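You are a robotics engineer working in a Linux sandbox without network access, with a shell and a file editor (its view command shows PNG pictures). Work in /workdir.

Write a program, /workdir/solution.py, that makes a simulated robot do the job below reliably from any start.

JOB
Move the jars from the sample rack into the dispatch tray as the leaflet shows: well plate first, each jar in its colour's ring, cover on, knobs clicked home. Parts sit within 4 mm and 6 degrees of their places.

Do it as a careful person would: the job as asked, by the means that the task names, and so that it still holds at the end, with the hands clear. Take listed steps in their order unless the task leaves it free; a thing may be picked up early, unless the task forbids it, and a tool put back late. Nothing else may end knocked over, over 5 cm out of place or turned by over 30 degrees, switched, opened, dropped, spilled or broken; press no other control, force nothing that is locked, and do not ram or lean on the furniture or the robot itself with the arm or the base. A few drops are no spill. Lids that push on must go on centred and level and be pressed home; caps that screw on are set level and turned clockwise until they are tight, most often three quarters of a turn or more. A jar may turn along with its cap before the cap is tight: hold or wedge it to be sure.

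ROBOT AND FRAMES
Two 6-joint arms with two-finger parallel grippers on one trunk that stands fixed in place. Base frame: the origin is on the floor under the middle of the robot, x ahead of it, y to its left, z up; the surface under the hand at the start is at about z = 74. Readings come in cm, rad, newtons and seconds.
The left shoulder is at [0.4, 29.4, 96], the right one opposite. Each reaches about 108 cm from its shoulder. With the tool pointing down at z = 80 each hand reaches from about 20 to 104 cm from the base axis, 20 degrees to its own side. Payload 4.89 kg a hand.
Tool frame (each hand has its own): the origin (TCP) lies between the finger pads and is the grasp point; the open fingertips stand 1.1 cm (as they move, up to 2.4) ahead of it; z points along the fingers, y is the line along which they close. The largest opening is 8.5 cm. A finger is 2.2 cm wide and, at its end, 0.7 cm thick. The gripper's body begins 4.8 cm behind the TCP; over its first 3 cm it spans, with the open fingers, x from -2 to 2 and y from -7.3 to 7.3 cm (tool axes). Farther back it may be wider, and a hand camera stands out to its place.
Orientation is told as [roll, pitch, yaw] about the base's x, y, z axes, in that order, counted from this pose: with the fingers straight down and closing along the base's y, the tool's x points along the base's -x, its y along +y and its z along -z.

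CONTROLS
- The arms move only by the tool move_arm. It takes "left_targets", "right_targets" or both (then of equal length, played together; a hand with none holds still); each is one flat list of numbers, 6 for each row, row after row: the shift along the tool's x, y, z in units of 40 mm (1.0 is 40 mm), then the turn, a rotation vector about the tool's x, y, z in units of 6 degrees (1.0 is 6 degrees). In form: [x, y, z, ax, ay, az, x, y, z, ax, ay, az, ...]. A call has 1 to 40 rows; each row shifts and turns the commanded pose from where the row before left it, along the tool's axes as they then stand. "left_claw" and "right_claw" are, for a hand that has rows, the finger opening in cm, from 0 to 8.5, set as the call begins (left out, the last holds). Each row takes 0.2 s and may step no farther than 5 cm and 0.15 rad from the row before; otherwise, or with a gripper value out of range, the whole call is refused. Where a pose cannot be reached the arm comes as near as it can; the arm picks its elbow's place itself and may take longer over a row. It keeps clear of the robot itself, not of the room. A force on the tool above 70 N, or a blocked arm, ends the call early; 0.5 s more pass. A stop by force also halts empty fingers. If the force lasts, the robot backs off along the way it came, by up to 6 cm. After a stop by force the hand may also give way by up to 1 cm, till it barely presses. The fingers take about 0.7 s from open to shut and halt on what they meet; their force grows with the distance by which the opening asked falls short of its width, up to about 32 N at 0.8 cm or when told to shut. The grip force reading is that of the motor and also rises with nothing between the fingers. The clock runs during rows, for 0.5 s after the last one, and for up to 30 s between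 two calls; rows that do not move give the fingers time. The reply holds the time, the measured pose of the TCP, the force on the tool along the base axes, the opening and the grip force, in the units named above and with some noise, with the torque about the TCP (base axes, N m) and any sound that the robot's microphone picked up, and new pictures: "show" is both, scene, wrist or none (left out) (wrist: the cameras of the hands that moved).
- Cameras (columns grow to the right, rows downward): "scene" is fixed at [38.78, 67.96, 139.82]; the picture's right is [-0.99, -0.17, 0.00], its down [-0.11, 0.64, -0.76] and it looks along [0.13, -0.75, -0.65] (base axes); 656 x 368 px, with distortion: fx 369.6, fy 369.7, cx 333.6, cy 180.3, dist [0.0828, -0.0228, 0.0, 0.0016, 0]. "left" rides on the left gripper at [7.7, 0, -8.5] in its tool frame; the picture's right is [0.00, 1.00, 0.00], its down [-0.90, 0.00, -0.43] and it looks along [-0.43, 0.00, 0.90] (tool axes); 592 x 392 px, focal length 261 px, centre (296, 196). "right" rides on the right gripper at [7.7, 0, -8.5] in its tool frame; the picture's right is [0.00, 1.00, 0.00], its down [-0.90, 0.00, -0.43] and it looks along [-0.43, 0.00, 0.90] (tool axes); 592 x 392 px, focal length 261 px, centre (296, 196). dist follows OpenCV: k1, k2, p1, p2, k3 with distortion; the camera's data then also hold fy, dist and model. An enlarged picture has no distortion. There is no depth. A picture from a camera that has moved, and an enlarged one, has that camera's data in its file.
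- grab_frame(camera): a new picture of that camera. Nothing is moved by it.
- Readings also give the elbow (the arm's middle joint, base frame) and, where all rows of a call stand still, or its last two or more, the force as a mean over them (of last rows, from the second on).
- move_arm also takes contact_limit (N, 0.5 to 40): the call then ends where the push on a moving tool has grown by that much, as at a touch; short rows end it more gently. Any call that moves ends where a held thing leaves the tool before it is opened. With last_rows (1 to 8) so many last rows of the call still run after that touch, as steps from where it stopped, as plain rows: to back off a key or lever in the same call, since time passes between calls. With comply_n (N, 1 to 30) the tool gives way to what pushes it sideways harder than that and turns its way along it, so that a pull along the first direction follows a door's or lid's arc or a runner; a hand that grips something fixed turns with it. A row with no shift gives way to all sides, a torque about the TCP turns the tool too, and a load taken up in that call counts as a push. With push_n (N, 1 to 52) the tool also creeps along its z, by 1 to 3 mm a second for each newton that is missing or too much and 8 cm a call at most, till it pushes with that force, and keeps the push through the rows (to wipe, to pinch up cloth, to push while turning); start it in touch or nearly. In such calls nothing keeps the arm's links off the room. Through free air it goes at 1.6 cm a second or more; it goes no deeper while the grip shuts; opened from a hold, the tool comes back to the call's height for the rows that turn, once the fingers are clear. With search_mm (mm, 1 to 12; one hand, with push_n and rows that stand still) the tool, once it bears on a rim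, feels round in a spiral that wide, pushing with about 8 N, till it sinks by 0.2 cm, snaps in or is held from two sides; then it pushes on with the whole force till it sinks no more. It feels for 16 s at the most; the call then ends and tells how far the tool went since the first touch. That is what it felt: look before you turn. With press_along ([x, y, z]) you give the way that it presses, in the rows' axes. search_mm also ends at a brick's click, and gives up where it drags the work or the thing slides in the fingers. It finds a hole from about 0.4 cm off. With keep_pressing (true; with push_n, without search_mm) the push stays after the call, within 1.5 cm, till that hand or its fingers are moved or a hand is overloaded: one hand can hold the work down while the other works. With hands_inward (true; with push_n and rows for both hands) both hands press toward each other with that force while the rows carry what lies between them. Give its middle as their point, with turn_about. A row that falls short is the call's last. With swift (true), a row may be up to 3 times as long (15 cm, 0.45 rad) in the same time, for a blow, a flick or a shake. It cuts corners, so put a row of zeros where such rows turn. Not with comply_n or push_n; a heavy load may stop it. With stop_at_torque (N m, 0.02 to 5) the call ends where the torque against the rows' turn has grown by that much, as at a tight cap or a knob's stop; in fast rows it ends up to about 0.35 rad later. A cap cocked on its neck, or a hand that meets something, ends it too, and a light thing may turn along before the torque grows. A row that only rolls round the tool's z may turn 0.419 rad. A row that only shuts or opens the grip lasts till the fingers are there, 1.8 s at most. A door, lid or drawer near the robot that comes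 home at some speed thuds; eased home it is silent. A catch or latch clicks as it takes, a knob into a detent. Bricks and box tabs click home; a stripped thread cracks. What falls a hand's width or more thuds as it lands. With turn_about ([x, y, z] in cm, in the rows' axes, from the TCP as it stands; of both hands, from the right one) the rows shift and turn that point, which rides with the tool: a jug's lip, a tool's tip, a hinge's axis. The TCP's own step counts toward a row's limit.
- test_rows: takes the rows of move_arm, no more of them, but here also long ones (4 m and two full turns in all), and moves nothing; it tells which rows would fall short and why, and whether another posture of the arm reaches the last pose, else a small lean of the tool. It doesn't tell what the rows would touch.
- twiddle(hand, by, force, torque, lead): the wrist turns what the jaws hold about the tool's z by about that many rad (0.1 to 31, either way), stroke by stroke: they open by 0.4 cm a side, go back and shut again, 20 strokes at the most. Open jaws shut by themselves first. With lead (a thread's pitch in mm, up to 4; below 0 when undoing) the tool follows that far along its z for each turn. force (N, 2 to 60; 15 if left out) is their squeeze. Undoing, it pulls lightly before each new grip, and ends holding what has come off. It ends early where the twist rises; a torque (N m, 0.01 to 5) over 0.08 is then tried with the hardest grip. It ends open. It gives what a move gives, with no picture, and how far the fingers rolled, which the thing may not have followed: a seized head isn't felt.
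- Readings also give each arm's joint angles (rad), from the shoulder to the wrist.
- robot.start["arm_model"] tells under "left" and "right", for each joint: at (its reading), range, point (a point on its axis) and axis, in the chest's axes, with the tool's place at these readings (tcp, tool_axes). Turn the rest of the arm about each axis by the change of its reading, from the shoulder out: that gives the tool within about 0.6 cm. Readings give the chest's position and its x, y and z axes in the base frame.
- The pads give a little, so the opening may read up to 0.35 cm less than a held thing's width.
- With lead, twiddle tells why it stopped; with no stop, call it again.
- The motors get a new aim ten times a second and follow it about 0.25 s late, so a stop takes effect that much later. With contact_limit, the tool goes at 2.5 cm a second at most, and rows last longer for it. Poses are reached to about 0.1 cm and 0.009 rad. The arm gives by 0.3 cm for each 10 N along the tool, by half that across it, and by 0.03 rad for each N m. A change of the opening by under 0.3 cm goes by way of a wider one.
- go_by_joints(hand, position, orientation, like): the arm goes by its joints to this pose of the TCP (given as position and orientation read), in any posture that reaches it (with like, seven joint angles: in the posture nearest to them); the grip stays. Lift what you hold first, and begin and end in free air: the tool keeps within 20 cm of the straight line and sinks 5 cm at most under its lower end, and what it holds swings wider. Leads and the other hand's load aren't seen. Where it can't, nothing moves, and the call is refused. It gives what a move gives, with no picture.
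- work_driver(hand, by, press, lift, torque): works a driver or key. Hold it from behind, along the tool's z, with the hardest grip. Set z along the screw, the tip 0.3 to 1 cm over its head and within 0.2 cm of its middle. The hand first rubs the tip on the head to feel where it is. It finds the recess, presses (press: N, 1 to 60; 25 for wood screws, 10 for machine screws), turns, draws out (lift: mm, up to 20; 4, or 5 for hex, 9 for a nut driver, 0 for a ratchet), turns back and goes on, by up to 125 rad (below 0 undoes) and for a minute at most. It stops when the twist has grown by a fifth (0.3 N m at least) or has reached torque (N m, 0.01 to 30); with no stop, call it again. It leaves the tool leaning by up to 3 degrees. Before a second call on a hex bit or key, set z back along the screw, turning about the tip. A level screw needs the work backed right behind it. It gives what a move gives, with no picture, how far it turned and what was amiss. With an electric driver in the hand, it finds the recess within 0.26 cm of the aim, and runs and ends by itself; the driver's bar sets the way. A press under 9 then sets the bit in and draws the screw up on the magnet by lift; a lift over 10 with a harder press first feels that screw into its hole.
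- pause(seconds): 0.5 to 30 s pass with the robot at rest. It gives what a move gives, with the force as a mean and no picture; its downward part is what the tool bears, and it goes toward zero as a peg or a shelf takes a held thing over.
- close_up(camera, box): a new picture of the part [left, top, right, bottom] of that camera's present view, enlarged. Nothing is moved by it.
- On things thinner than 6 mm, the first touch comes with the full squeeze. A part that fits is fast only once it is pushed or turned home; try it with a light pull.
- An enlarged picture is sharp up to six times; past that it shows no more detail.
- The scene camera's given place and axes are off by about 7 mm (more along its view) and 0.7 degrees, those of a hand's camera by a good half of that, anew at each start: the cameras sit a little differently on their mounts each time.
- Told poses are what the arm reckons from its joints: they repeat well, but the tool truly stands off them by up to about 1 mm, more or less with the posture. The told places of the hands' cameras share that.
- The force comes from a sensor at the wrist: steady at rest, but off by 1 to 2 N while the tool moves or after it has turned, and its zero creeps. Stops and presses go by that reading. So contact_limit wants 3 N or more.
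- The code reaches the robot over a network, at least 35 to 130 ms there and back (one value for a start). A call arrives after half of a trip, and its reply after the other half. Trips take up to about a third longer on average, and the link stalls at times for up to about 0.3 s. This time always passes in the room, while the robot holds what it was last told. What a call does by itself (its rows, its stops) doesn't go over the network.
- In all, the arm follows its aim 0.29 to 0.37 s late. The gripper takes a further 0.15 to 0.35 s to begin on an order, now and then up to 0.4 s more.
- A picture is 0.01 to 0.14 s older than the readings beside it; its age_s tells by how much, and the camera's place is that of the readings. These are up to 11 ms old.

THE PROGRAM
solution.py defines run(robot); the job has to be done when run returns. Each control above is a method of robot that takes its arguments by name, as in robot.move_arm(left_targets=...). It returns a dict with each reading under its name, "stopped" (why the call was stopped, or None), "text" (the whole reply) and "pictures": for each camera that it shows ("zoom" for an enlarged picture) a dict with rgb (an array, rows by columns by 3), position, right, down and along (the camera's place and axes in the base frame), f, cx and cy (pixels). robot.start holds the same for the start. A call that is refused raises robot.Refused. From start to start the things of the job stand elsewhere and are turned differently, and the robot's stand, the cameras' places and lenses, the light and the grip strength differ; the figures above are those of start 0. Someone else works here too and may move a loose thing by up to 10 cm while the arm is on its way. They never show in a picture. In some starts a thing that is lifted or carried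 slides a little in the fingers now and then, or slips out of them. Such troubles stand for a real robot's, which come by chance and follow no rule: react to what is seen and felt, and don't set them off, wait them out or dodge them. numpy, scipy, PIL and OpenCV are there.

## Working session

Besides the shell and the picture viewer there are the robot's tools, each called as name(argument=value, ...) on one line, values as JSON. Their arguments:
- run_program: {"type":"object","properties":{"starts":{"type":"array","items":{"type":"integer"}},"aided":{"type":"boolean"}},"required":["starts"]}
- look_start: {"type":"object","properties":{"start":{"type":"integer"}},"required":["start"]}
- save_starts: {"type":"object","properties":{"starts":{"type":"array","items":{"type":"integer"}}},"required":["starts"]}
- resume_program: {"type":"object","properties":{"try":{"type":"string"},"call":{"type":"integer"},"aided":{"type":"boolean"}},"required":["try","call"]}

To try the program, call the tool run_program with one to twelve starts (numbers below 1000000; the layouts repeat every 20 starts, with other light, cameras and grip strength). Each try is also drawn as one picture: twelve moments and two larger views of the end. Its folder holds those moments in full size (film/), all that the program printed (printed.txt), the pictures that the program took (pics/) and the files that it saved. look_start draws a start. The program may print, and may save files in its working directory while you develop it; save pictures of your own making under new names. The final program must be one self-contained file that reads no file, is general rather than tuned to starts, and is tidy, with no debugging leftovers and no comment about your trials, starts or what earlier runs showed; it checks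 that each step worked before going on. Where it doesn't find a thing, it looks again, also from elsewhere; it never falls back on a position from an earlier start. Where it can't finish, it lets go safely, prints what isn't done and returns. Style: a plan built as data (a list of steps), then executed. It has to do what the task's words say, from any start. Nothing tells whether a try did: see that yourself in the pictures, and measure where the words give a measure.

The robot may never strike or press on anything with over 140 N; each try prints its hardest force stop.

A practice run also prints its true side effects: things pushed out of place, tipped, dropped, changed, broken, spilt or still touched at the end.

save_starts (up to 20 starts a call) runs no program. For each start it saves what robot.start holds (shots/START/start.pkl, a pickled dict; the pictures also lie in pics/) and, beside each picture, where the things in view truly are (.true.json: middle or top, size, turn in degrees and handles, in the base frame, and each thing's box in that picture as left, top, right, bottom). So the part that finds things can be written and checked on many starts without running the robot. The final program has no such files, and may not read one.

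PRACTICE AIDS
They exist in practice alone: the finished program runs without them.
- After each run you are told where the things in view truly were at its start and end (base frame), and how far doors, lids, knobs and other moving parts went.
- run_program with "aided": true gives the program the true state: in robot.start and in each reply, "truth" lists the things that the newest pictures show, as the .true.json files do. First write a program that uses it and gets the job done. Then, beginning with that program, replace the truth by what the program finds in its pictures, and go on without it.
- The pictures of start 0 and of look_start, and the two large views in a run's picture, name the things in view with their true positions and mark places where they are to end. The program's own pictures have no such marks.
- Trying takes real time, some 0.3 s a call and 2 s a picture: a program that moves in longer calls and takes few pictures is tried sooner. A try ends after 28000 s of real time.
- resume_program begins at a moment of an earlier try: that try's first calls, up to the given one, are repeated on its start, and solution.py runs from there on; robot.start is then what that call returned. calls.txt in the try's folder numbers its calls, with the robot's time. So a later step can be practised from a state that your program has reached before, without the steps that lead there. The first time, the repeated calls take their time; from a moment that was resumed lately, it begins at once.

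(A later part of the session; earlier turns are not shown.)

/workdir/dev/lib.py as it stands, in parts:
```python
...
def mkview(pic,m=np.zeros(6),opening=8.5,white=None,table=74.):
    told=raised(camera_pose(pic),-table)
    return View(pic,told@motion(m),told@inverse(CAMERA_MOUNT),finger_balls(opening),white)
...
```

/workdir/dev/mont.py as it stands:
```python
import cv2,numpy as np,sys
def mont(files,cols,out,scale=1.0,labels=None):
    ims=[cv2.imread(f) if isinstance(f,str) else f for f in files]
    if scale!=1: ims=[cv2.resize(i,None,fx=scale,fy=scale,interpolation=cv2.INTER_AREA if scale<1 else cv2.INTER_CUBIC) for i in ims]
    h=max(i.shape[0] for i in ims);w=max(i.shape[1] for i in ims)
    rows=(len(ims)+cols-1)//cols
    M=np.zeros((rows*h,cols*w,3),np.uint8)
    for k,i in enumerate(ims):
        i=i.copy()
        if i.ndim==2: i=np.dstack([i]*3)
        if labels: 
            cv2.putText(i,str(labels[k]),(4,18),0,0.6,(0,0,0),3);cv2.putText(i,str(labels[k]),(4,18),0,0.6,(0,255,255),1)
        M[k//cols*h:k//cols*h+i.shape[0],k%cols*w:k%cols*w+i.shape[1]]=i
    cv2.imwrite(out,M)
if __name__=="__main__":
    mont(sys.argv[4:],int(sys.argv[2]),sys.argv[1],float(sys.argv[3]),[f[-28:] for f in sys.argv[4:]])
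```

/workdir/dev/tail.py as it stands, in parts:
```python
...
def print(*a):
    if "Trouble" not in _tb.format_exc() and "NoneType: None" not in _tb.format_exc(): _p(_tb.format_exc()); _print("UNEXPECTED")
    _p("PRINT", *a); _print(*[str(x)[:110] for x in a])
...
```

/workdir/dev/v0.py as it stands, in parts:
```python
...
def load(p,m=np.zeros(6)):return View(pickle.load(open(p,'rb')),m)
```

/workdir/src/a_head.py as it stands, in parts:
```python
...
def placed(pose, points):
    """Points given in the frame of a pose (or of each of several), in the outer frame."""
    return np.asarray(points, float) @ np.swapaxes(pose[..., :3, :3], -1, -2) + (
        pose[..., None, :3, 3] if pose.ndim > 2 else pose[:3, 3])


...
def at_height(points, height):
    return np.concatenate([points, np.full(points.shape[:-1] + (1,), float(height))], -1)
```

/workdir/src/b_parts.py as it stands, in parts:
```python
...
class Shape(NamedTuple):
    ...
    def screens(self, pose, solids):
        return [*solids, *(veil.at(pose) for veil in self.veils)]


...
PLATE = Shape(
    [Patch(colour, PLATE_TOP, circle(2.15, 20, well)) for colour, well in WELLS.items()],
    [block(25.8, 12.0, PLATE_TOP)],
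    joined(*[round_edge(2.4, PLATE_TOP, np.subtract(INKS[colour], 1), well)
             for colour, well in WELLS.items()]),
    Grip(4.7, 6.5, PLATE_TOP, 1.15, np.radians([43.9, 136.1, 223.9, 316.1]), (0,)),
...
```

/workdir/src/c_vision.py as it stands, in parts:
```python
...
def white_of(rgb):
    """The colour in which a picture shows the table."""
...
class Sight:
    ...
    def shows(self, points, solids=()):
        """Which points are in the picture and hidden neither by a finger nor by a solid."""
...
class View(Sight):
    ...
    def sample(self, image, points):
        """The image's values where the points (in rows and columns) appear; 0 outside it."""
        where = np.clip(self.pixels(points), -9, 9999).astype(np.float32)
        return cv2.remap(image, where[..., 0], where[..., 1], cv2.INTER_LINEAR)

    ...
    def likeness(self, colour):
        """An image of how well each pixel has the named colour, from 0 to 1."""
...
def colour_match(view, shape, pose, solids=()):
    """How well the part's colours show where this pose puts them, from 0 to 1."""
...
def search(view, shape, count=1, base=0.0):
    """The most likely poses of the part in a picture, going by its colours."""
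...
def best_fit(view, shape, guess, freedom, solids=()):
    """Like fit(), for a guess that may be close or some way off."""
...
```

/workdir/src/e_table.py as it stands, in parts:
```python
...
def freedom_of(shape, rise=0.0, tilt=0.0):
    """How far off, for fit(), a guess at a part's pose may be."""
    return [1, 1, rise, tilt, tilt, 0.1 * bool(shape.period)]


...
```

run_program(starts=[121,122,123,124,125,126])

```text
start 121: the program ran to its end; ended at 554 s after 268 calls; force stops 0; side effects: none; picture: runs/032_start121/film.png
truly, at the start (base frame, cm): dispatch tray middle [63.3, 23.2, 77.6], turned -87.0 degrees; well plate middle [65.8, 47.7, 74.7], turned 5.0 degrees; red powder jar middle [49.1, 27.5, 76.6], turned 174.0 degrees; orange powder jar middle [56.1, -8.5, 76.6], turned -38.0 degrees; yellow powder jar middle [79.8, 2.8, 77.0], turned 1.0 degrees; green powder jar middle [86.8, 2.0, 76.6], turned -131.0 degrees; blue powder jar middle [76.0, -9.1, 76.6], turned 58.0 degrees; purple powder jar middle [94.2, -6.1, 76.6], turned -21.0 degrees; pink powder jar middle [50.7, 14.6, 76.6], turned 95.0 degrees; black powder jar middle [42.8, 5.2, 76.6], turned -61.0 degrees; jar cover middle [77.5, 23.0, 75.3], turned -90.0 degrees; press knob middle [48.3, 4.6, 74.9], turned -75.0 degrees; press knob middle [47.3, -9.4, 74.9], turned -142.0 degrees; teal t-shirt middle [66.9, -23.6, 78.6], its own corners (two of the hem, then the upper outer ends) [[76.7, -27.9, 74.2], [73.5, -26.0, 74.1], [76.5, -19.6, 77.1], [76.5, -21.1, 74.4]], the middle of its top edge [61.0, -21.5, 81.9], 12% lying open; leaflet middle [95.1, 32.1, 87.3], turned -86.0 degrees; sample rack middle [71.5, 0.0, 74.8], turned 0.0 degrees
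truly, at the end (base frame, cm): dispatch tray middle [63.0, 23.3, 77.6], turned -87.0 degrees; well plate middle [63.1, 23.4, 75.4], turned -88.0 degrees; red powder jar middle [65.5, 31.4, 77.3], turned 175.0 degrees; orange powder jar middle [65.6, 26.2, 77.3], turned -36.0 degrees; yellow powder jar middle [65.9, 21.0, 77.3], turned -51.0 degrees; green powder jar middle [66.1, 15.8, 77.3], turned -78.0 degrees; blue powder jar middle [60.0, 31.1, 77.3], turned 171.0 degrees; purple powder jar middle [60.2, 25.9, 77.3], turned -18.0 degrees; pink powder jar middle [60.5, 20.7, 77.3], turned 119.0 degrees; black powder jar middle [60.7, 15.5, 77.3], turned -78.0 degrees; jar cover middle [63.0, 23.4, 81.2], turned -88.0 degrees; press knob middle [62.5, 35.2, 81.2], turned -88.0 degrees; press knob middle [63.6, 11.4, 81.2], turned -141.0 degrees
The tray is packed.

start 122: the program ran to its end; ended at 212 s after 93 calls; force stops 0; side effects: none; picture: runs/032_start122/film.png
truly, at the start (base frame, cm): dispatch tray middle [52.7, 20.6, 77.6], turned 177.0 degrees; well plate middle [76.9, 38.6, 74.7], turned 3.0 degrees; red powder jar middle [63.2, -13.8, 76.6], turned -33.0 degrees; orange powder jar middle [74.1, 11.0, 76.6], turned -41.0 degrees; yellow powder jar middle [84.8, -7.2, 77.0], turned 1.0 degrees; green powder jar middle [103.3, -13.3, 76.6], turned 141.0 degrees; blue powder jar middle [47.7, -11.9, 76.6], turned 156.0 degrees; purple powder jar middle [79.3, -7.2, 77.0], turned -22.0 degrees; pink powder jar middle [73.8, -12.7, 77.0], turned -137.0 degrees; black powder jar middle [92.4, -14.4, 76.6], turned 136.0 degrees; jar cover middle [83.9, 12.9, 75.3], turned -87.0 degrees; press knob middle [63.9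, 10.0, 74.9], turned -91.0 degrees; press knob middle [54.2, -7.2, 74.9], turned 48.0 degrees; teal t-shirt middle [71.9, -33.6, 78.6], its own corners (two of the hem, then the upper outer ends) [[81.7, -37.9, 74.2], [78.5, -36.0, 74.1], [81.5, -29.6, 77.1], [81.5, -31.1, 74.4]], the middle of its top edge [66.0, -31.5, 81.9], 12% lying open; sample rack middle [76.5, -10.0, 74.8], turned 0.0 degrees
truly, at the end (base frame, cm): dispatch tray middle [52.7, 20.6, 77.6], turned 176.0 degrees; well plate middle [52.6, 20.4, 75.4], turned 176.0 degrees; red powder jar middle [63.2, -13.8, 76.6], turned -33.0 degrees; orange powder jar middle [74.1, 11.0, 76.6], turned -41.0 degrees; yellow powder jar middle [84.8, -7.2, 77.0], turned 1.0 degrees; green powder jar middle [103.3, -13.3, 76.6], turned 141.0 degrees; blue powder jar middle [47.7, -11.9, 76.6], turned 156.0 degrees; purple powder jar middle [79.3, -7.2, 77.0], turned -22.0 degrees; pink powder jar middle [73.8, -12.7, 77.0], turned -137.0 degrees; black powder jar middle [92.4, -14.4, 76.6], turned 136.0 degrees; jar cover middle [83.9, 12.9, 75.3], turned -87.0 degrees; press knob middle [63.9, 10.0, 74.9], turned -91.0 degrees; press knob middle [54.2, -7.2, 74.9], turned 48.0 degrees
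While trying to set the well plate into the tray: the well plate is not seen in its place.
While trying to set the well plate into the tray: the well plate could not be approached.
While trying to set the well plate into the tray: the well plate could not be approached.
While trying to set the well plate into the tray: the well plate could not be approached.
While trying to set the well plate into the tray: the well plate could not be approached.
While trying to set the well plate into the tray: the well plate could not be approached.
While trying to set the well plate into the tray: the well plate could not be approached.
While trying to set the well plate into the tray: the well plate could not be approached.
Not done: set the well plate into the tray; find the jars and the knobs; set the red jar into its ring; set the orange jar into its ring; set the yellow jar into its ring; set the green jar into its ring; set the blue jar into its ring; set the purple jar into its ring; set the pink jar into its ring; set the black jar into its ring; see every jar in its ring; put the cover on; click the first knob home; click the second knob home; see both knobs on their posts.

start 123: the program ran to its end; ended at 561 s after 267 calls; force stops 0; side effects: none; picture: runs/032_start123/film.png
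truly, at the start (base frame, cm): dispatch tray middle [52.5, 18.0, 77.6], turned -90.0 degrees; well plate middle [59.4, 41.4, 74.7], turned 3.0 degrees; red powder jar middle [38.7, 16.6, 76.6], turned -108.0 degrees; orange powder jar middle [62.4, -16.0, 76.6], turned 169.0 degrees; yellow powder jar middle [70.3, -1.0, 77.0], turned -1.0 degrees; green powder jar middle [33.3, -0.3, 76.6], turned -103.0 degrees; blue powder jar middle [81.9, -7.9, 76.6], turned 127.0 degrees; purple powder jar middle [49.9, -13.9, 76.6], turned -66.0 degrees; pink powder jar middle [41.2, -6.8, 76.6], turned 4.0 degrees; black powder jar middle [39.9, 6.0, 76.6], turned -125.0 degrees; jar cover middle [68.3, 19.1, 75.3], turned -95.0 degrees; press knob middle [35.4, -9.1, 74.9], turned -93.0 degrees; press knob middle [41.4, -0.6, 74.9], turned 46.0 degrees; teal t-shirt middle [56.9, -28.6, 78.6], its own corners (two of the hem, then the upper outer ends) [[66.7, -32.9, 74.2], [63.5, -31.0, 74.1], [66.5, -24.6, 77.1], [66.5, -26.1, 74.4]], the middle of its top edge [51.0, -26.5, 81.9], 12% lying open; sample rack middle [62.0, -3.4, 74.8], turned -2.0 degrees; leaflet middle [86.4, 19.9, 87.3], turned -88.0 degrees
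truly, at the end (base frame, cm): dispatch tray middle [52.5, 18.0, 77.6], turned -90.0 degrees; well plate middle [52.6, 18.0, 75.4], turned -90.0 degrees; red powder jar middle [55.4, 25.8, 77.3], turned -32.0 degrees; orange powder jar middle [55.4, 20.6, 77.3], turned -161.0 degrees; yellow powder jar middle [55.3, 15.5, 77.3], turned 14.0 degrees; green powder jar middle [55.4, 10.2, 77.3], turned -113.0 degrees; blue powder jar middle [50.0, 25.9, 77.3], turned -143.0 degrees; purple powder jar middle [49.9, 20.7, 77.3], turned -42.0 degrees; pink powder jar middle [49.8, 15.5, 77.3], turned -11.0 degrees; black powder jar middle [50.0, 10.2, 77.3], turned -95.0 degrees; jar cover middle [52.6, 18.0, 81.2], turned -90.0 degrees; press knob middle [52.5, 29.9, 81.2], turned -43.0 degrees; press knob middle [52.5, 6.1, 81.2], turned 101.0 degrees; teal t-shirt middle [56.9, -28.6, 78.6], its own corners (two of the hem, then the upper outer ends) [[66.7, -32.9, 74.2], [63.5, -31.0, 74.1], [66.5, -24.6, 77.1], [66.5, -26.1, 74.4]], the middle of its top edge [51.0, -26.5, 81.9], 12% lying open
The tray is packed.

start 124: the program ran to its end; ended at 789 s after 337 calls; force stops 0; side effects: none; picture: runs/032_start124/film.png
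truly, at the start (base frame, cm): dispatch tray middle [52.2, 24.4, 77.6], turned -87.0 degrees; well plate middle [56.2, 46.5, 74.7], turned 0.0 degrees; red powder jar middle [29.3, 8.5, 76.6], turned -84.0 degrees; orange powder jar middle [79.4, -0.7, 76.6], turned 83.0 degrees; yellow powder jar middle [69.8, 2.8, 77.0], turned 1.0 degrees; green powder jar middle [39.3, 0.0, 76.6], turned 171.0 degrees; blue powder jar middle [62.9, -10.9, 76.6], turned -91.0 degrees; purple powder jar middle [64.3, 2.8, 77.0], turned -22.0 degrees; pink powder jar middle [71.9, -10.0, 76.6], turned -171.0 degrees; black powder jar middle [41.1, 6.8, 76.6], turned -151.0 degrees; jar cover middle [68.6, 21.5, 75.3], turned -82.0 degrees; press knob middle [39.5, 22.4, 74.9], turned -49.0 degrees; press knob middle [38.7, 15.8, 74.9], turned -108.0 degrees; teal t-shirt middle [56.9, -23.6, 78.6], its own corners (two of the hem, then the upper outer ends) [[66.7, -27.9, 74.2], [63.5, -26.0, 74.1], [66.5, -19.6, 77.1], [66.5, -21.1, 74.4]], the middle of its top edge [51.0, -21.5, 81.9], 12% lying open; sample rack middle [61.5, 0.0, 74.8], turned 0.0 degrees; leaflet middle [86.3, 29.0, 87.3], turned -90.0 degrees
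truly, at the end (base frame, cm): dispatch tray middle [48.6, 31.5, 77.6], turned -90.0 degrees; well plate middle [48.7, 31.5, 75.4], turned -90.0 degrees; red powder jar middle [51.5, 39.4, 77.3], turned -39.0 degrees; orange powder jar middle [51.5, 34.1, 77.3], turned 104.0 degrees; yellow powder jar middle [51.4, 28.9, 77.3], turned 75.0 degrees; green powder jar middle [51.4, 23.7, 77.3], turned 176.0 degrees; blue powder jar middle [46.1, 39.4, 77.3], turned 48.0 degrees; purple powder jar middle [46.0, 34.1, 77.3], turned 32.0 degrees; pink powder jar middle [46.0, 28.8, 77.3], turned -136.0 degrees; black powder jar middle [46.0, 23.7, 77.3], turned -137.0 degrees; jar cover middle [48.7, 31.5, 81.2], turned -90.0 degrees; press knob middle [48.6, 43.4, 81.2], turned -8.0 degrees; press knob middle [48.6, 19.6, 81.2], turned -48.0 degrees
While trying to set the well plate into the tray: not found: dispatch tray.
The tray is packed.

start 125: the program ran to its end; ended at 582 s after 269 calls; force stops 0; side effects: none; picture: runs/032_start125/film.png
truly, at the start (base frame, cm): dispatch tray middle [52.2, 16.2, 77.6], turned -92.0 degrees; well plate middle [54.3, 43.3, 74.7], turned 1.0 degrees; red powder jar middle [57.9, -2.2, 77.0], turned -45.0 degrees; orange powder jar middle [28.1, 0.6, 76.6], turned 37.0 degrees; yellow powder jar middle [68.9, -2.1, 77.0], turned 1.0 degrees; green powder jar middle [52.4, -7.7, 77.0], turned -160.0 degrees; blue powder jar middle [64.5, -14.7, 76.6], turned -20.0 degrees; purple powder jar middle [29.5, -8.2, 76.6], turned 118.0 degrees; pink powder jar middle [57.9, -7.7, 77.0], turned -137.0 degrees; black powder jar middle [79.4, -10.3, 76.6], turned -149.0 degrees; jar cover middle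 [66.1, 18.2, 75.3], turned -92.0 degrees; press knob middle [41.1, -5.2, 74.9], turned 156.0 degrees; press knob middle [39.0, 9.8, 74.9], turned 161.0 degrees; teal t-shirt middle [56.9, -28.6, 78.6], its own corners (two of the hem, then the upper outer ends) [[66.7, -32.9, 74.2], [63.5, -31.0, 74.1], [66.5, -24.6, 77.1], [66.5, -26.1, 74.4]], the middle of its top edge [51.0, -26.5, 81.9], 12% lying open; leaflet middle [85.3, 17.4, 87.3], turned -94.0 degrees; sample rack middle [60.7, -4.9, 74.8], turned 0.0 degrees
truly, at the end (base frame, cm): dispatch tray middle [52.2, 16.2, 77.6], turned -93.0 degrees; well plate middle [52.2, 16.2, 75.4], turned -92.0 degrees; red powder jar middle [55.2, 23.9, 77.3], turned -22.0 degrees; orange powder jar middle [55.0, 18.7, 77.3], turned 14.0 degrees; yellow powder jar middle [54.8, 13.5, 77.3], turned 18.0 degrees; green powder jar middle [54.6, 8.4, 77.3], turned -97.0 degrees; blue powder jar middle [49.9, 24.2, 77.3], turned 82.0 degrees; purple powder jar middle [49.6, 19.1, 77.3], turned 170.0 degrees; pink powder jar middle [49.5, 13.9, 77.3], turned -119.0 degrees; black powder jar middle [49.3, 8.6, 77.3], turned -72.0 degrees; jar cover middle [52.3, 16.2, 81.2], turned -93.0 degrees; press knob middle [51.7, 4.3, 81.2], turned -142.0 degrees; press knob middle [52.8, 28.1, 81.2], turned -167.0 degrees; teal t-shirt middle [56.9, -28.6, 78.6], its own corners (two of the hem, then the upper outer ends) [[66.7, -32.9, 74.2], [63.5, -31.0, 74.1], [66.5, -24.6, 77.1], [66.5, -26.1, 74.4]], the middle of its top edge [51.0, -26.5, 81.9], 12% lying open
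The tray is packed.

start 126: the program ran to its end; ended at 532 s after 266 calls; force stops 0; side effects: none; picture: runs/032_start126/film.png
truly, at the start (base frame, cm): dispatch tray middle [53.8, 6.6, 77.6], turned -93.0 degrees; well plate middle [59.8, 31.9, 74.7], turned -8.0 degrees; red powder jar middle [59.9, -22.9, 76.6], turned -6.0 degrees; orange powder jar middle [83.4, -18.4, 76.6], turned 79.0 degrees; yellow powder jar middle [41.5, -26.9, 76.6], turned 14.0 degrees; green powder jar middle [39.3, -15.6, 76.6], turned -98.0 degrees; blue powder jar middle [69.8, -17.8, 77.0], turned -91.0 degrees; purple powder jar middle [64.3, -12.3, 77.0], turned -22.0 degrees; pink powder jar middle [70.2, -25.4, 76.6], turned 35.0 degrees; black powder jar middle [32.6, 6.3, 76.6], turned 21.0 degrees; jar cover middle [67.5, 8.0, 75.3], turned -90.0 degrees; press knob middle [39.2, -6.2, 74.9], turned -179.0 degrees; press knob middle [40.6, 3.0, 74.9], turned -43.0 degrees; teal t-shirt middle [56.9, -38.6, 78.6], its own corners (two of the hem, then the upper outer ends) [[66.7, -42.9, 74.2], [63.5, -41.0, 74.1], [66.5, -34.6, 77.1], [66.5, -36.1, 74.4]], the middle of its top edge [51.0, -36.5, 81.9], 12% lying open; sample rack middle [61.5, -15.0, 74.8], turned 0.0 degrees; leaflet middle [86.6, 12.7, 87.3], turned -92.0 degrees
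truly, at the end (base frame, cm): dispatch tray middle [53.8, 6.6, 77.6], turned -93.0 degrees; well plate middle [53.7, 6.7, 75.4], turned -93.0 degrees; red powder jar middle [56.7, 14.4, 77.3], turned 27.0 degrees; orange powder jar middle [56.4, 9.1, 77.3], turned -158.0 degrees; yellow powder jar middle [56.3, 4.0, 77.3], turned -43.0 degrees; green powder jar middle [56.1, -1.2, 77.3], turned -90.0 degrees; blue powder jar middle [51.3, 14.6, 77.3], turned -159.0 degrees; purple powder jar middle [51.2, 9.5, 77.3], turned 5.0 degrees; pink powder jar middle [51.0, 4.2, 77.3], turned 82.0 degrees; black powder jar middle [50.7, -1.0, 77.3], turned 4.0 degrees; jar cover middle [53.9, 6.6, 81.2], turned -93.0 degrees; press knob middle [53.2, -5.3, 81.2], turned -172.0 degrees; press knob middle [54.3, 18.5, 81.2], turned -11.0 degrees; teal t-shirt middle [56.9, -38.6, 78.6], its own corners (two of the hem, then the upper outer ends) [[66.7, -42.9, 74.2], [63.5, -41.0, 74.1], [66.5, -34.6, 77.1], [66.5, -36.1, 74.4]], the middle of its top edge [51.0, -36.5, 81.9], 12% lying open
The tray is packed.
```

```bash
cd /workdir && python3 - <<'E'
import json,glob,numpy as np
for run in ['032_start122','032_start124']:
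    print(run)
    out=[]
    for f in sorted(glob.glob(f'runs/{run}/pics/*.json'))[:60]:
        d=json.load(open(f))
        out.append(f.split('/')[-1][:-5]+' '+str(np.round(d['position']).astype(int).tolist()) if 'position' in d else f)
    print('; '.join(out))
E
sed -n 24,60p runs/032_start122/calls.txt | tr '\n' ';'; cat dev/tail.py
```

```text
032_start122
000_left [57, 27, 118]; 000_right [53, -16, 117]; 000_scene [27, 82, 151]; 006_left [32, 28, 116]; 009_left [54, 30, 116]; 011_left [68, 20, 116]; 014_left [50, 2, 116]; 016_left [28, 0, 116]; 019_zoom [51, 33, 108]; 021_zoom [63, 32, 109]; 024_zoom [63, 32, 92]; 027_zoom [67, 47, 92]; 029_zoom [67, 47, 108]; 032_left [57, 25, 100]; 036_left [82, 44, 92]; 038_left [82, 44, 107]; 041_left [82, 44, 92]; 043_left [82, 44, 107]; 046_left [82, 44, 92]; 048_left [82, 44, 107]; 050_left [82, 44, 92]; 053_left [82, 44, 107]; 055_left [82, 44, 92]; 059_left [82, 44, 85]; 065_left [51, 19, 94]; 066_left [51, 19, 94]; 070_left [47, 15, 86]; 074_left [48, 17, 100]; 077_left [63, 25, 100]; 079_left [38, 38, 100]; 081_left [52, 26, 100]; 084_left [51, 28, 107]; 086_left [52, 26, 100]; 088_left [51, 28, 107]; 091_left [52, 26, 100]; 093_left [51, 28, 107]; 095_left [52, 26, 100]; 098_left [51, 28, 107]; 100_left [52, 26, 100]; 102_left [51, 28, 107]; 105_left [52, 26, 100]; 107_left [51, 28, 107]; 109_left [52, 26, 100]; 111_left [51, 28, 107]
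032_start124
000_left [45, 30, 108]; 000_right [46, -17, 110]; 000_scene [38, 83, 146]; 006_left [32, 28, 116]; 009_left [54, 30, 116]; 011_left [68, 20, 116]; 014_left [50, 2, 116]; 016_left [28, 0, 116]; 019_zoom [66, 40, 108]; 021_zoom [54, 39, 108]; 024_zoom [54, 39, 92]; 027_zoom [58, 54, 92]; 029_zoom [58, 54, 108]; 032_left [56, 29, 100]; 035_left [62, 52, 92]; 039_left [62, 52, 85]; 047_left [54, 23, 94]; 050_left [51, 39, 108]; 052_left [60, 41, 116]; 055_left [32, 28, 116]; 057_left [54, 30, 116]; 059_left [68, 20, 116]; 062_left [50, 2, 116]; 065_left [28, 0, 116]; 068_left [37, 21, 116]; 070_left [59, 23, 116]; 072_left [73, 13, 116]; 075_left [55, -5, 116]; 077_left [33, -7, 116]; 080_left [37, 35, 116]; 082_left [59, 37, 116]; 084_left [73, 27, 116]; 087_left [55, 9, 116]; 089_left [33, 7, 116]; 096_left [58, 30, 108]; 099_left [32, 28, 116]; 101_left [54, 30, 116]; 103_left [68, 20, 116]; 105_left [50, 2, 116]; 107_left [28, 0, 116]; 110_left [37, 21, 116]; 112_left [59, 23, 116]; 114_left [73, 13, 116]; 116_left [55, -5, 116]; 118_left [33, -7, 116]; 121_left [44, 28, 100]; 123_left [51, 41, 92]; 126_left [51, 44, 87]; 131_left [47, 33, 94]; 132_left [47, 33, 94]; 135_left [43, 36, 86]; 139_left [43, 33, 100]; 143_zoom [42, 13, 109]; 145_zoom [48, 23, 109]; 147_zoom [48, 23, 93]; 149_zoom [48, 39, 93]; 151_zoom [48, 39, 109]; 154_right [30, -16, 116]; 156_right [52, -14, 116]; 158_right [73, -15, 116]
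24 86.2 s move_arm;25 86.2 s grab_frame;26 87.8 s move_arm;27 91.3 s move_arm;28 91.4 s grab_frame;29 93.9 s move_arm;30 93.9 s grab_frame;31 96.7 s move_arm;32 96.8 s grab_frame;33 99.3 s move_arm;34 99.4 s grab_frame;35 102.2 s move_arm;36 102.2 s grab_frame;37 104.8 s move_arm;38 104.8 s grab_frame;39 107.5 s move_arm;40 107.5 s grab_frame;41 110.0 s move_arm;42 110.1 s grab_frame;43 113.0 s move_arm;44 113.0 s grab_frame;45 115.0 s move_arm;46 116.9 s move_arm;47 117.0 s grab_frame;48 118.7 s move_arm;49 120.3 s move_arm;50 130.4 s move_arm;51 132.5 s move_arm;52 132.5 s grab_frame;53 132.6 s grab_frame;54 134.4 s move_arm;55 139.3 s move_arm;56 139.4 s grab_frame;57 141.1 s move_arm;58 143.1 s move_arm;59 145.3 s move_arm;60 145.4 s grab_frame;

# ---- debugging tail (development only)
import pickle as _pk, time as _time, traceback as _tb, functools as _ft
np.set_printoptions(precision=3, suppress=True, linewidth=200)
_run = run
_LOG = open("log.txt", "w")
def _p(*a):
    _LOG.write(" ".join(str(x) for x in a) + "\n"); _LOG.flush()
_print = print
def print(*a):
    if "Trouble" not in _tb.format_exc() and "NoneType: None" not in _tb.format_exc(): _p(_tb.format_exc()); _print("UNEXPECTED")
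    _p("PRINT", *a); _print(*[str(x)[:110] for x in a])
def _ps(T):
    if T is None: return None
    if T[2, 2] < -0.2: T = T @ FINGERS_DOWN
    return "[%.2f %.2f %.2f | r%.1f p%.1f y%.1f]" % (*T[:3, 3], *Rotation.from_matrix(T[:3, :3]).as_euler("xyz", degrees=True))
def _fmt(x):
    if isinstance(x, Hand): return x.side
    if isinstance(x, Thing): return x.name
    if isinstance(x, Fit): return "Fit(%s sup %.2f shown %.2f doubt %.3f)" % (_ps(x.pose), x.support, x.shown, x.doubt((0, 0, 0)))
    if isinstance(x, np.ndarray) and x.shape == (4, 4): return _ps(x)
    if isinstance(x, (float, np.floating)): return "%.2f" % x
    if isinstance(x, View): return "view#%s" % x.picture.get("n")
    if isinstance(x, (Shape, Solid, Job, Table, Seat)) or callable(x): return ""
    if isinstance(x, (list, tuple)): return "(" + ",".join(s for s in map(_fmt, x) if s) + ")"
    return str(x)[:80]
_depth = [0]
def _trace(cls, name, both=False):
    if not hasattr(cls, name): return
    f = getattr(cls, name)
    def g(*a, **k):
        if both: _p("  " * _depth[0] + ">", name, _fmt(a))
        _depth[0] += 1
        try:
            r = f(*a, **k)
        except Trouble as e:
            _depth[0] -= 1; _p("  " * _depth[0] + "!", name, e); raise
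        _depth[0] -= 1
        if not both or r is not None: _p("  " * _depth[0] + "<", name, "" if both else _fmt(a), "->", _fmt(r))
        if name == "calibrate": _p("   mount", step_between(np.eye(4), a[1].mount_error), _ps(a[0].table.plate.pose))
        if name == "check_grip": _p("   hold", a[1].hold[:3, 3], a[1].hold[:3, 2], "width", a[1].width)
        if name == "take_stock":
            for t in r: _p("      ", t.name, _ps(t.pose), _R.err(t))
        return r
    setattr(cls, name, g)
for _n in "survey find calibrate pick check_grip locate_tray line_up let_go fetch insert look_at set_down stand_up retrieve find_fallen find_leaning lower press_home verify seated approach confirm shortfall".split(): _trace(Job, _n, True)
for _n in "grasp_for rescue_for".split(): _trace(Job, _n)
_trace(Table, "take_stock", True)
_fit = fit
def fit(*a, **k):
    r = _fit(*a, **k)
    if _tb.extract_stack()[-2].name not in ("sightings", "<genexpr>"): _p("  " * _depth[0] + "  fit", _fmt(a[0]), _fmt(r), "moved", step_between(a[2], r.pose))
    return r
_best = best_fit
def best_fit(*a, **k):
    r = _best(*a, **k)
    _p("  " * _depth[0] + "  bestfit", _fmt(a[0]), _fmt(r), "moved", step_between(a[2], r.pose))
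    return r
_att = attitude
def attitude(*a):
    r = _att(*a); _p("  " * _depth[0] + "  attitude", _fmt(a[0]), a[2], "-> middle", placed(r[0], a[1].solids[0].pose[:3, 3]), "axis", r[0][:3, 2], "lean %.0f share %.2f" % (np.degrees(lean(r[0])), r[1])); return r
def _state(job):
    return dict(things=[(t.pose, t.lost, t.packed) for t in job.table.things], hands=[dict({k: v for k, v in vars(h).items() if k not in ("robot", "held", "lens")}, held=h.held and job.table.things.index(h.held)) for h in job.hands])
def _resume(robot, folder, call):
    rec = _pk.load(open("/workdir/runs/%s/rec.pkl" % folder, "rb"))
    robot.start = dict(robot.start, pictures=rec["start"]["pictures"], arm_model=rec["start"]["arm_model"]); robot.n = call
    job = Job(robot); st = rec["states"][call]
    for t, x in zip(job.table.things, st["things"]): t.pose, t.lost, t.packed = x
    for h, x in zip(job.hands, st["hands"]):
        vars(h).update(x); h.held = None if x["held"] is None else job.table.things[x["held"]]
    job.table.cloth = rec["cloth"]
    for t in job.table.things:
        if not t.lost: job.table.put(t, t.pose)
    return job
class _Robot:
    def __init__(s, robot):
        s.r = robot; s.start = robot.start; s.Refused = robot.Refused; s.truth = robot.start.get("truth"); s.n = 0; s.pics = []; s.job = None; s.states = {}
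    def err(s, t):
        if not s.truth: return ""
        key = t.name.split()[0]
        c = [np.r_[x["centre"][:2], x["foot_top_z"][0] - 74] - t.pose[:3, 3] for x in s.truth if key in x["name"] and "foot_top_z" in x]
        return "truth-est %s" % min(c, key=length) if c else ""
    def __getattr__(s, name):
        def call(**k):
            s.states[s.n] = _state(s.job)
            r = getattr(s.r, name)(**k); s.n += 1
            side = "left" if "left_targets" in k or k.get("camera") == "left" else "right"
            if name == "move_arm":
                extra = [l for l in r["text"].split("\n") if not l.startswith(("left_", "right_", "chest", "time_s", "left joints", "right joints", "stopped in"))]
                _p("  " * _depth[0] + "  #%d t%.1f" % (s.n, r["time_s"]), side, len(k[side + "_targets"]) // 6, {a: b for a, b in k.items() if "targets" not in a and "along" not in a} or "", r[side + "_position"], r[side + "_orientation"], "F", r[side + "_force"], "w", r[side + "_gripper_width"], r[side + "_gripper_force"], "STOP " + r["stopped"].split(";")[0] if r["stopped"] else "", extra or "")
            if r.get("truth"):
                old = s.truth; s.truth = r["truth"]
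                for x in s.truth:
                    if not any(x["name"] == y["name"] and length(np.subtract(x["centre"], y["centre"])) < 0.05 and x.get("tilt") == y.get("tilt") for y in old):
                        rel = ""
                        if name == "move_arm":
                            T = frame(r[side + "_position"], *r[side + "_orientation"][::-1]) @ FINGERS_DOWN
                            rel = placed(inverse(T), x["centre"]).round(2)
                        _p("  " * _depth[0] + "      TRUE", x["name"], x["centre"], "yaw", x.get("yaw"), "tilt", x.get("tilt"), "in tool", rel)
            for p in r["pictures"].values():
                p["n"] = s.n
                h = getattr(s.job, side)
                s.pics.append(dict({a: b for a, b in p.items() if a != "rgb"}, png=cv2.imencode(".png", p["rgb"], [cv2.IMWRITE_PNG_COMPRESSION, 1])[1], side=side, kind=name, truth=s.truth, width=h.width, held=h.held and h.held.name, hold=h.hold,
                                   things=[(t.name, t.pose, t.lost, t.packed) for t in s.job.table.things], by=[f.name for f in _tb.extract_stack() if f.name != "g"][-7:-1]))
            return r
        return call
_carry = carry_out
def carry_out(step, job):
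    _p("==", step.title); return _carry(step, job)
_init = Job.__init__
def _init2(s, robot):
    _R.job = s; _init(s, robot)
Job.__init__ = _init2
def run(robot):
    global _R
    _R = _Robot(robot)
    try:
        _run(_R)
    except Exception:
        _p(_tb.format_exc()); _print(_tb.format_exc()[-900:])
    finally:
        _pk.dump(dict(pics=_R.pics, states={**_R.states, _R.n: _state(_R.job)}, start=_R.start, cloth=_R.job.table.cloth, cal={h.side: (h.mount_error, 74.0) for h in _R.job.hands}), open("rec.pkl", "wb"))
        import resource; _print("cpu %.0f s, %d pictures, %d MB" % (_time.process_time(), len(_R.pics), resource.getrusage(resource.RUSAGE_SELF).ru_maxrss / 1024))
```

```bash
cd /workdir && P=runs/032_start122/pics; python3 dev/mont.py view/f122.png 3 0.75 $P/009_left.png $P/024_zoom.png $P/036_left.png $P/038_left.png $P/055_left.png $P/074_left.png $P/077_left.png $P/079_left.png $P/084_left.png
```

```text
(no output)
```

View /workdir/view/f122.png

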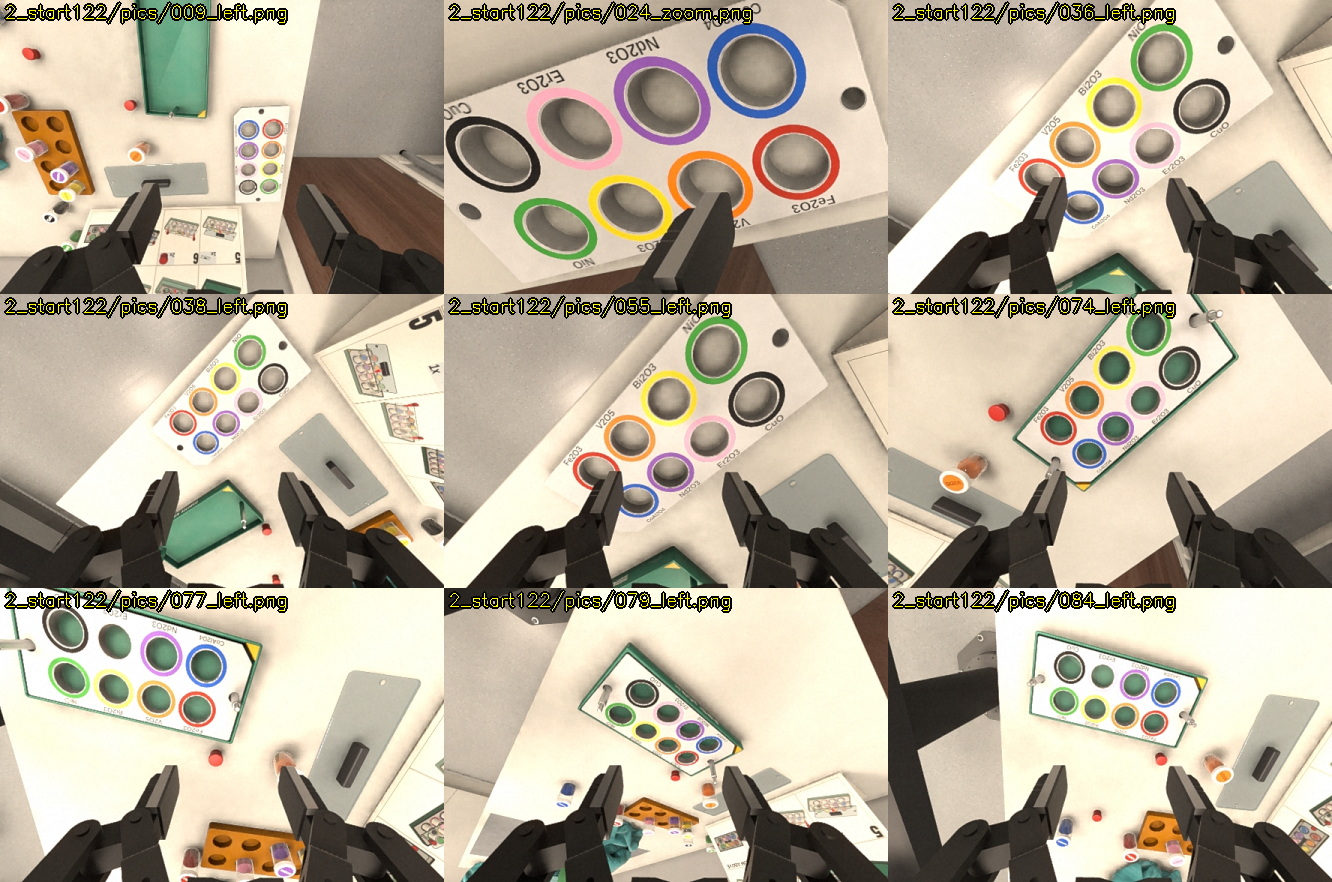

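```bash
cd /workdir && cat > dev/pv.py <<'E'
from lib import *
def pic(run,name):
    d=json.load(open(f'/workdir/runs/{run}/pics/{name}.json')); d['rgb']=cv2.imread(f'/workdir/runs/{run}/pics/{name}.png')[...,::-1].copy(); return d
def shares(view,shape,pose,solids=()):
    out={}
    for patch in shape.patches:
        points = placed(pose, at_height(patch.points, patch.height))
        shown = view.shows(points, shape.screens(pose, solids))
        if shown.mean() > 0.25:
            out[patch.colour]=round(float(view.sample(view.likeness(patch.colour), points[None, shown]).mean()),2)
    return out
E
cd dev && python3 - <<'E'
from pv import *
for n,base in [('009_left',0),('036_left',0),('038_left',0),('055_left',0),('074_left',.7),('077_left',.7),('079_left',.7),('081_left',.7),('084_left',.7)]:
    p=pic('032_start122',n); v=mkview(p,opening=6.5)
    g=search(v,PLATE,1,base)
    if not g: print(n,'no search'); continue
    r=best_fit(v,PLATE,g[0],freedom_of(PLATE,1,0.05))
    pk=PLATE.patches[6]; pts=placed(r.pose,at_height(pk.points,pk.height))
    print(n,'white',v.white.round(),'sup %.2f'%r.support,'cm %.2f'%colour_match(v,PLATE,r.pose),shares(v,PLATE,r.pose),'pink rgb',np.median(v.sample(p['rgb'],pts[None])[0],0))
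E
cd ..; P=runs/032_start124/pics; python3 dev/mont.py view/f124.png 3 0.75 $P/032_left.png $P/047_left.png $P/050_left.png $P/052_left.png $P/057_left.png $P/070_left.png $P/096_left.png $P/101_left.png $P/112_left.png
```

```text
009_left no search
036_left white [258. 238. 212.] sup 0.96 cm 0.67 {'red': 0.87, 'orange': 1.0, 'yellow': 1.0, 'green': 1.0, 'blue': 0.82, 'purple': 1.0, 'pink': 0.05, 'black': 1.0} pink rgb [254.5 212.  223. ]
038_left white [258. 240. 215.] sup 0.91 cm 0.61 {'red': 1.0, 'orange': 0.99, 'yellow': 1.0, 'green': 1.0, 'blue': 1.0, 'purple': 1.0, 'pink': 0.0, 'black': 1.0} pink rgb [253. 224. 231.]
055_left white [240. 222. 197.] sup 0.95 cm 0.92 {'red': 0.87, 'orange': 1.0, 'yellow': 1.0, 'green': 1.0, 'blue': 0.8, 'purple': 1.0, 'pink': 0.75, 'black': 1.0} pink rgb [255.  196.  206.5]
074_left white [249. 231. 205.] sup 0.99 cm 0.61 {'red': 1.0, 'orange': 1.0, 'yellow': 1.0, 'green': 1.0, 'blue': 1.0, 'purple': 1.0, 'pink': 0.0, 'black': 1.0} pink rgb [254. 212. 220.]
077_left white [269. 251. 226.] sup 0.88 cm 0.47 {'red': 1.0, 'orange': 0.14, 'yellow': 0.87, 'green': 1.0, 'blue': 1.0, 'purple': 1.0, 'pink': 0.0, 'black': 1.0} pink rgb [254. 254. 255.]
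079_left white [266. 246. 219.] sup 0.89 cm 0.56 {'red': 0.77, 'orange': 0.67, 'yellow': 0.92, 'green': 0.99, 'blue': 0.98, 'purple': 1.0, 'pink': 0.0, 'black': 1.0} pink rgb [252.  212.5 221. ]
081_left white [266. 248. 224.] sup 0.99 cm 0.61 {'red': 1.0, 'orange': 0.99, 'yellow': 1.0, 'green': 1.0, 'blue': 1.0, 'purple': 1.0, 'pink': 0.0, 'black': 1.0} pink rgb [255. 231. 243.]
084_left white [268. 251. 227.] sup 0.88 cm 0.59 {'red': 1.0, 'orange': 0.77, 'yellow': 0.97, 'green': 1.0, 'blue': 1.0, 'purple': 1.0, 'pink': 0.0, 'black': 1.0} pink rgb [254.  247.  253.5]
```

View /workdir/view/f124.png

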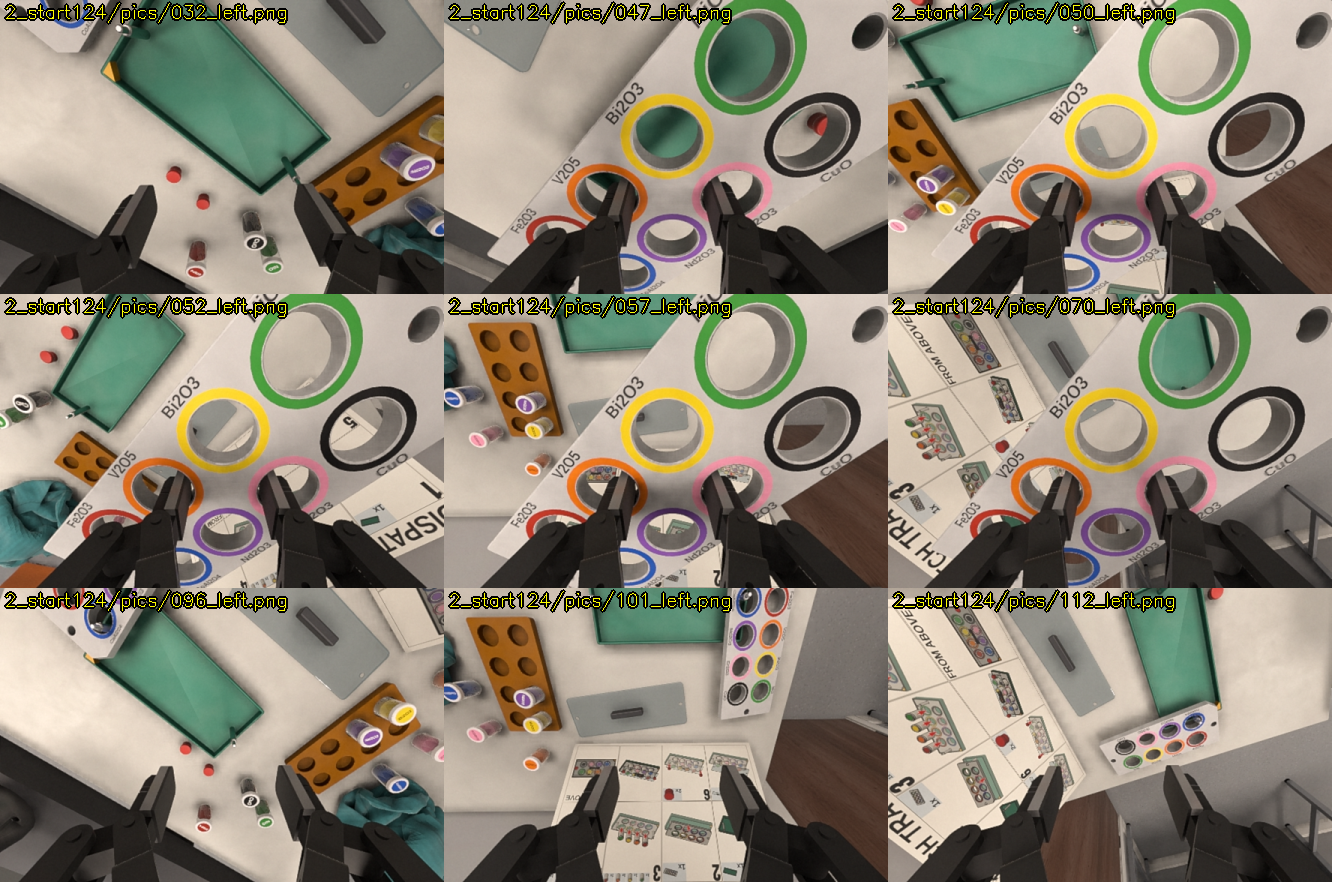

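```bash
cd /workdir && ls shots | tr '\n' ' '; echo; cd dev && python3 - <<'E'
from pv import *
import os
rows=[]
for run in sorted(os.listdir('../runs')):
    if int(run[:3])<20: continue
    fs=sorted(glob.glob(f'../runs/{run}/pics/*.png'))
    if len(fs)<40: continue
    st={'left':[],'right':[],'zleft':[],'zright':[]}; last='left'
    for f in fs:
        k=f.split('_')[-1][:-4]
        if k=='scene': continue
        w=white_of(cv2.imread(f)[...,::-1].astype(np.float32))
        if k=='zoom': k='z'+last
        else: last=k
        st[k].append(w.mean())
    print(run,*[f"{k} {np.min(v):.0f}/{np.median(v):.0f}/{np.max(v):.0f}" for k,v in st.items() if v])
E
```

```text
0 1 10 11 12 13 14 15 16 17 18 19 2 20 21 22 23 24 25 26 27 28 29 3 30 31 32 33 34 35 36 37 38 39 4 40 41 42 43 44 45 46 47 48 49 5 50 51 52 53 54 55 56 57 58 59 6 7 8 9 
020_start20 right 162/186/208 zright 141/165/192
021_start21 left 154/207/228 right 145/173/188 zleft 106/149/223 zright 104/129/154
021_start27 left 204/220/230 right 166/192/222 zleft 140/176/229 zright 119/143/161
021_start29 left 157/180/197 right 175/187/206 zleft 114/140/181 zright 113/132/151
021_start32 left 135/181/201 right 159/177/199 zleft 91/147/183 zright 116/134/165
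022_start40 left 164/181/214 right 135/163/184 zleft 109/135/162 zright 105/120/151
022_start42 left 150/187/211 right 141/170/191 zleft 113/164/189 zright 84/139/195
022_start51 left 199/219/233 right 142/185/215 zleft 124/194/202 zright 120/161/220
022_start53 left 138/195/226 right 146/181/208 zleft 120/150/191 zright 96/134/165
022_start54 left 164/201/225 right 160/188/218 zleft 119/162/186 zright 93/139/172
022_start55 left 174/193/209 right 120/158/178 zleft 122/149/194 zright 90/123/156
022_start56 left 192/225/249 right 139/165/193 zleft 129/172/217 zright 98/132/180
022_start57 left 181/206/232 right 185/213/229 zleft 132/168/234 zright 125/160/216
023_start53 left 147/187/226 right 149/177/189 zleft 118/149/191 zright 96/126/155
023_start61 left 109/166/186 right 155/176/191 zleft 98/128/169 zright 105/127/151
023_start63 left 149/178/194 right 132/166/186 zleft 113/139/169 zright 102/120/163
023_start64 left 147/182/203 right 165/189/212 zleft 110/146/201 zright 123/140/179
023_start65 left 159/182/199 right 130/172/194 zleft 108/139/198 zright 96/121/151
023_start66 left 171/193/230 right 142/190/208 zleft 95/155/188 zright 119/142/164
023_start68 left 133/165/191 right 146/168/195 zleft 100/137/165 zright 106/131/165
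023_start70 left 168/206/223 right 137/165/180 zleft 122/155/218 zright 105/121/178
023_start78 left 172/201/211 right 123/170/196 zleft 118/162/195 zright 111/139/168
023_start79 left 148/180/204 right 157/188/217 zleft 102/133/174 zright 123/135/160
024_start53 left 138/191/227 right 146/174/201 zleft 107/148/191 zright 96/133/167
024_start64 left 149/187/207 right 155/187/204 zleft 111/141/201 zright 122/144/186
024_start66 left 170/189/216 right 143/190/215 zleft 108/152/188 zright 117/140/165
024_start68 left 145/163/191 right 128/171/195 zleft 100/129/165 zright 84/126/162
024_start70 left 185/205/219 right 137/164/178 zleft 125/153/218 zright 105/121/163
024_start78 left 172/196/211 right 123/174/196 zleft 118/162/195 zright 107/137/168
025_start100 left 181/218/236 right 160/185/223 zleft 120/171/216 zright 118/147/186
025_start101 left 169/218/242 right 163/188/196 zleft 134/172/215 zright 124/138/162
025_start102 left 155/180/202 right 124/158/186 zleft 106/159/178 zright 86/131/167
025_start103 left 152/174/201 right 160/173/200 zleft 101/144/175 zright 106/125/158
025_start104 left 147/172/193 right 144/156/176 zleft 109/133/178 zright 96/110/140
025_start105 left 164/185/210 right 133/174/190 zleft 119/145/205 zright 103/130/184
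025_start106 left 186/216/250 right 138/196/221 zleft 113/170/213 zright 125/148/183
026_start102 left 155/174/202 right 163/163/163 zleft 155/167/174
026_start103 left 163/180/202 right 173/173/173 zleft 157/171/175
026_start21 left 171/190/225 right 179/179/179 zleft 179/188/198
026_start66 left 169/185/216 right 202/202/202 zleft 153/170/188
027_start63 left 149/172/191 right 158/170/178 zleft 124/148/169 zright 105/118/128
027_start79 left 160/172/194 right 184/192/202 zleft 146/160/170 zright 149/155/157
028_start63 left 150/175/196 right 154/173/188 zleft 89/134/169 zright 103/121/152
028_start79 left 133/174/205 right 145/190/209 zleft 102/128/168 zright 121/136/157
029_start63 left 149/172/191 right 155/172/177 zleft 129/151/169 zright 103/124/132
029_start64 left 155/188/209 right 168/192/230 zleft 110/153/201 zright 111/146/200
030_start107 left 169/185/209 right 141/173/194 zleft 117/150/195 zright 106/131/161
030_start108 left 165/194/210 right 157/177/188 zleft 119/149/200 zright 101/135/164
030_start109 left 178/193/220 right 180/195/240 zleft 121/158/197 zright 124/152/178
030_start110 left 195/208/230 right 167/204/231 zleft 172/180/192 zright 128/152/207
030_start111 left 182/204/231 right 158/197/227 zleft 112/175/209 zright 133/158/217
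030_start112 left 177/208/222 right 172/187/195 zleft 101/171/212 zright 112/158/185
030_start113 left 154/193/227 right 171/206/226 zleft 119/160/199 zright 109/156/188
031_start114 left 178/208/227 right 132/160/184 zleft 118/151/187 zright 94/124/155
031_start115 left 171/207/226 right 133/179/213 zleft 124/174/204 zright 108/149/178
031_start116 left 137/188/208 right 144/174/199 zleft 110/151/184 zright 103/134/170
031_start117 left 153/180/192 right 166/186/205 zleft 110/140/165 zright 109/137/172
031_start118 left 222/237/253 right 144/198/226 zleft 145/179/242 zright 128/156/192
031_start119 left 176/203/236 right 155/196/226 zleft 116/157/197 zright 130/156/177Traceback (most recent call last):
  File "<stdin>", line 12, in <module>
  File "sol", line 370, in white_of
IndexError: index 0 is out of bounds for axis 0 with size 0
```

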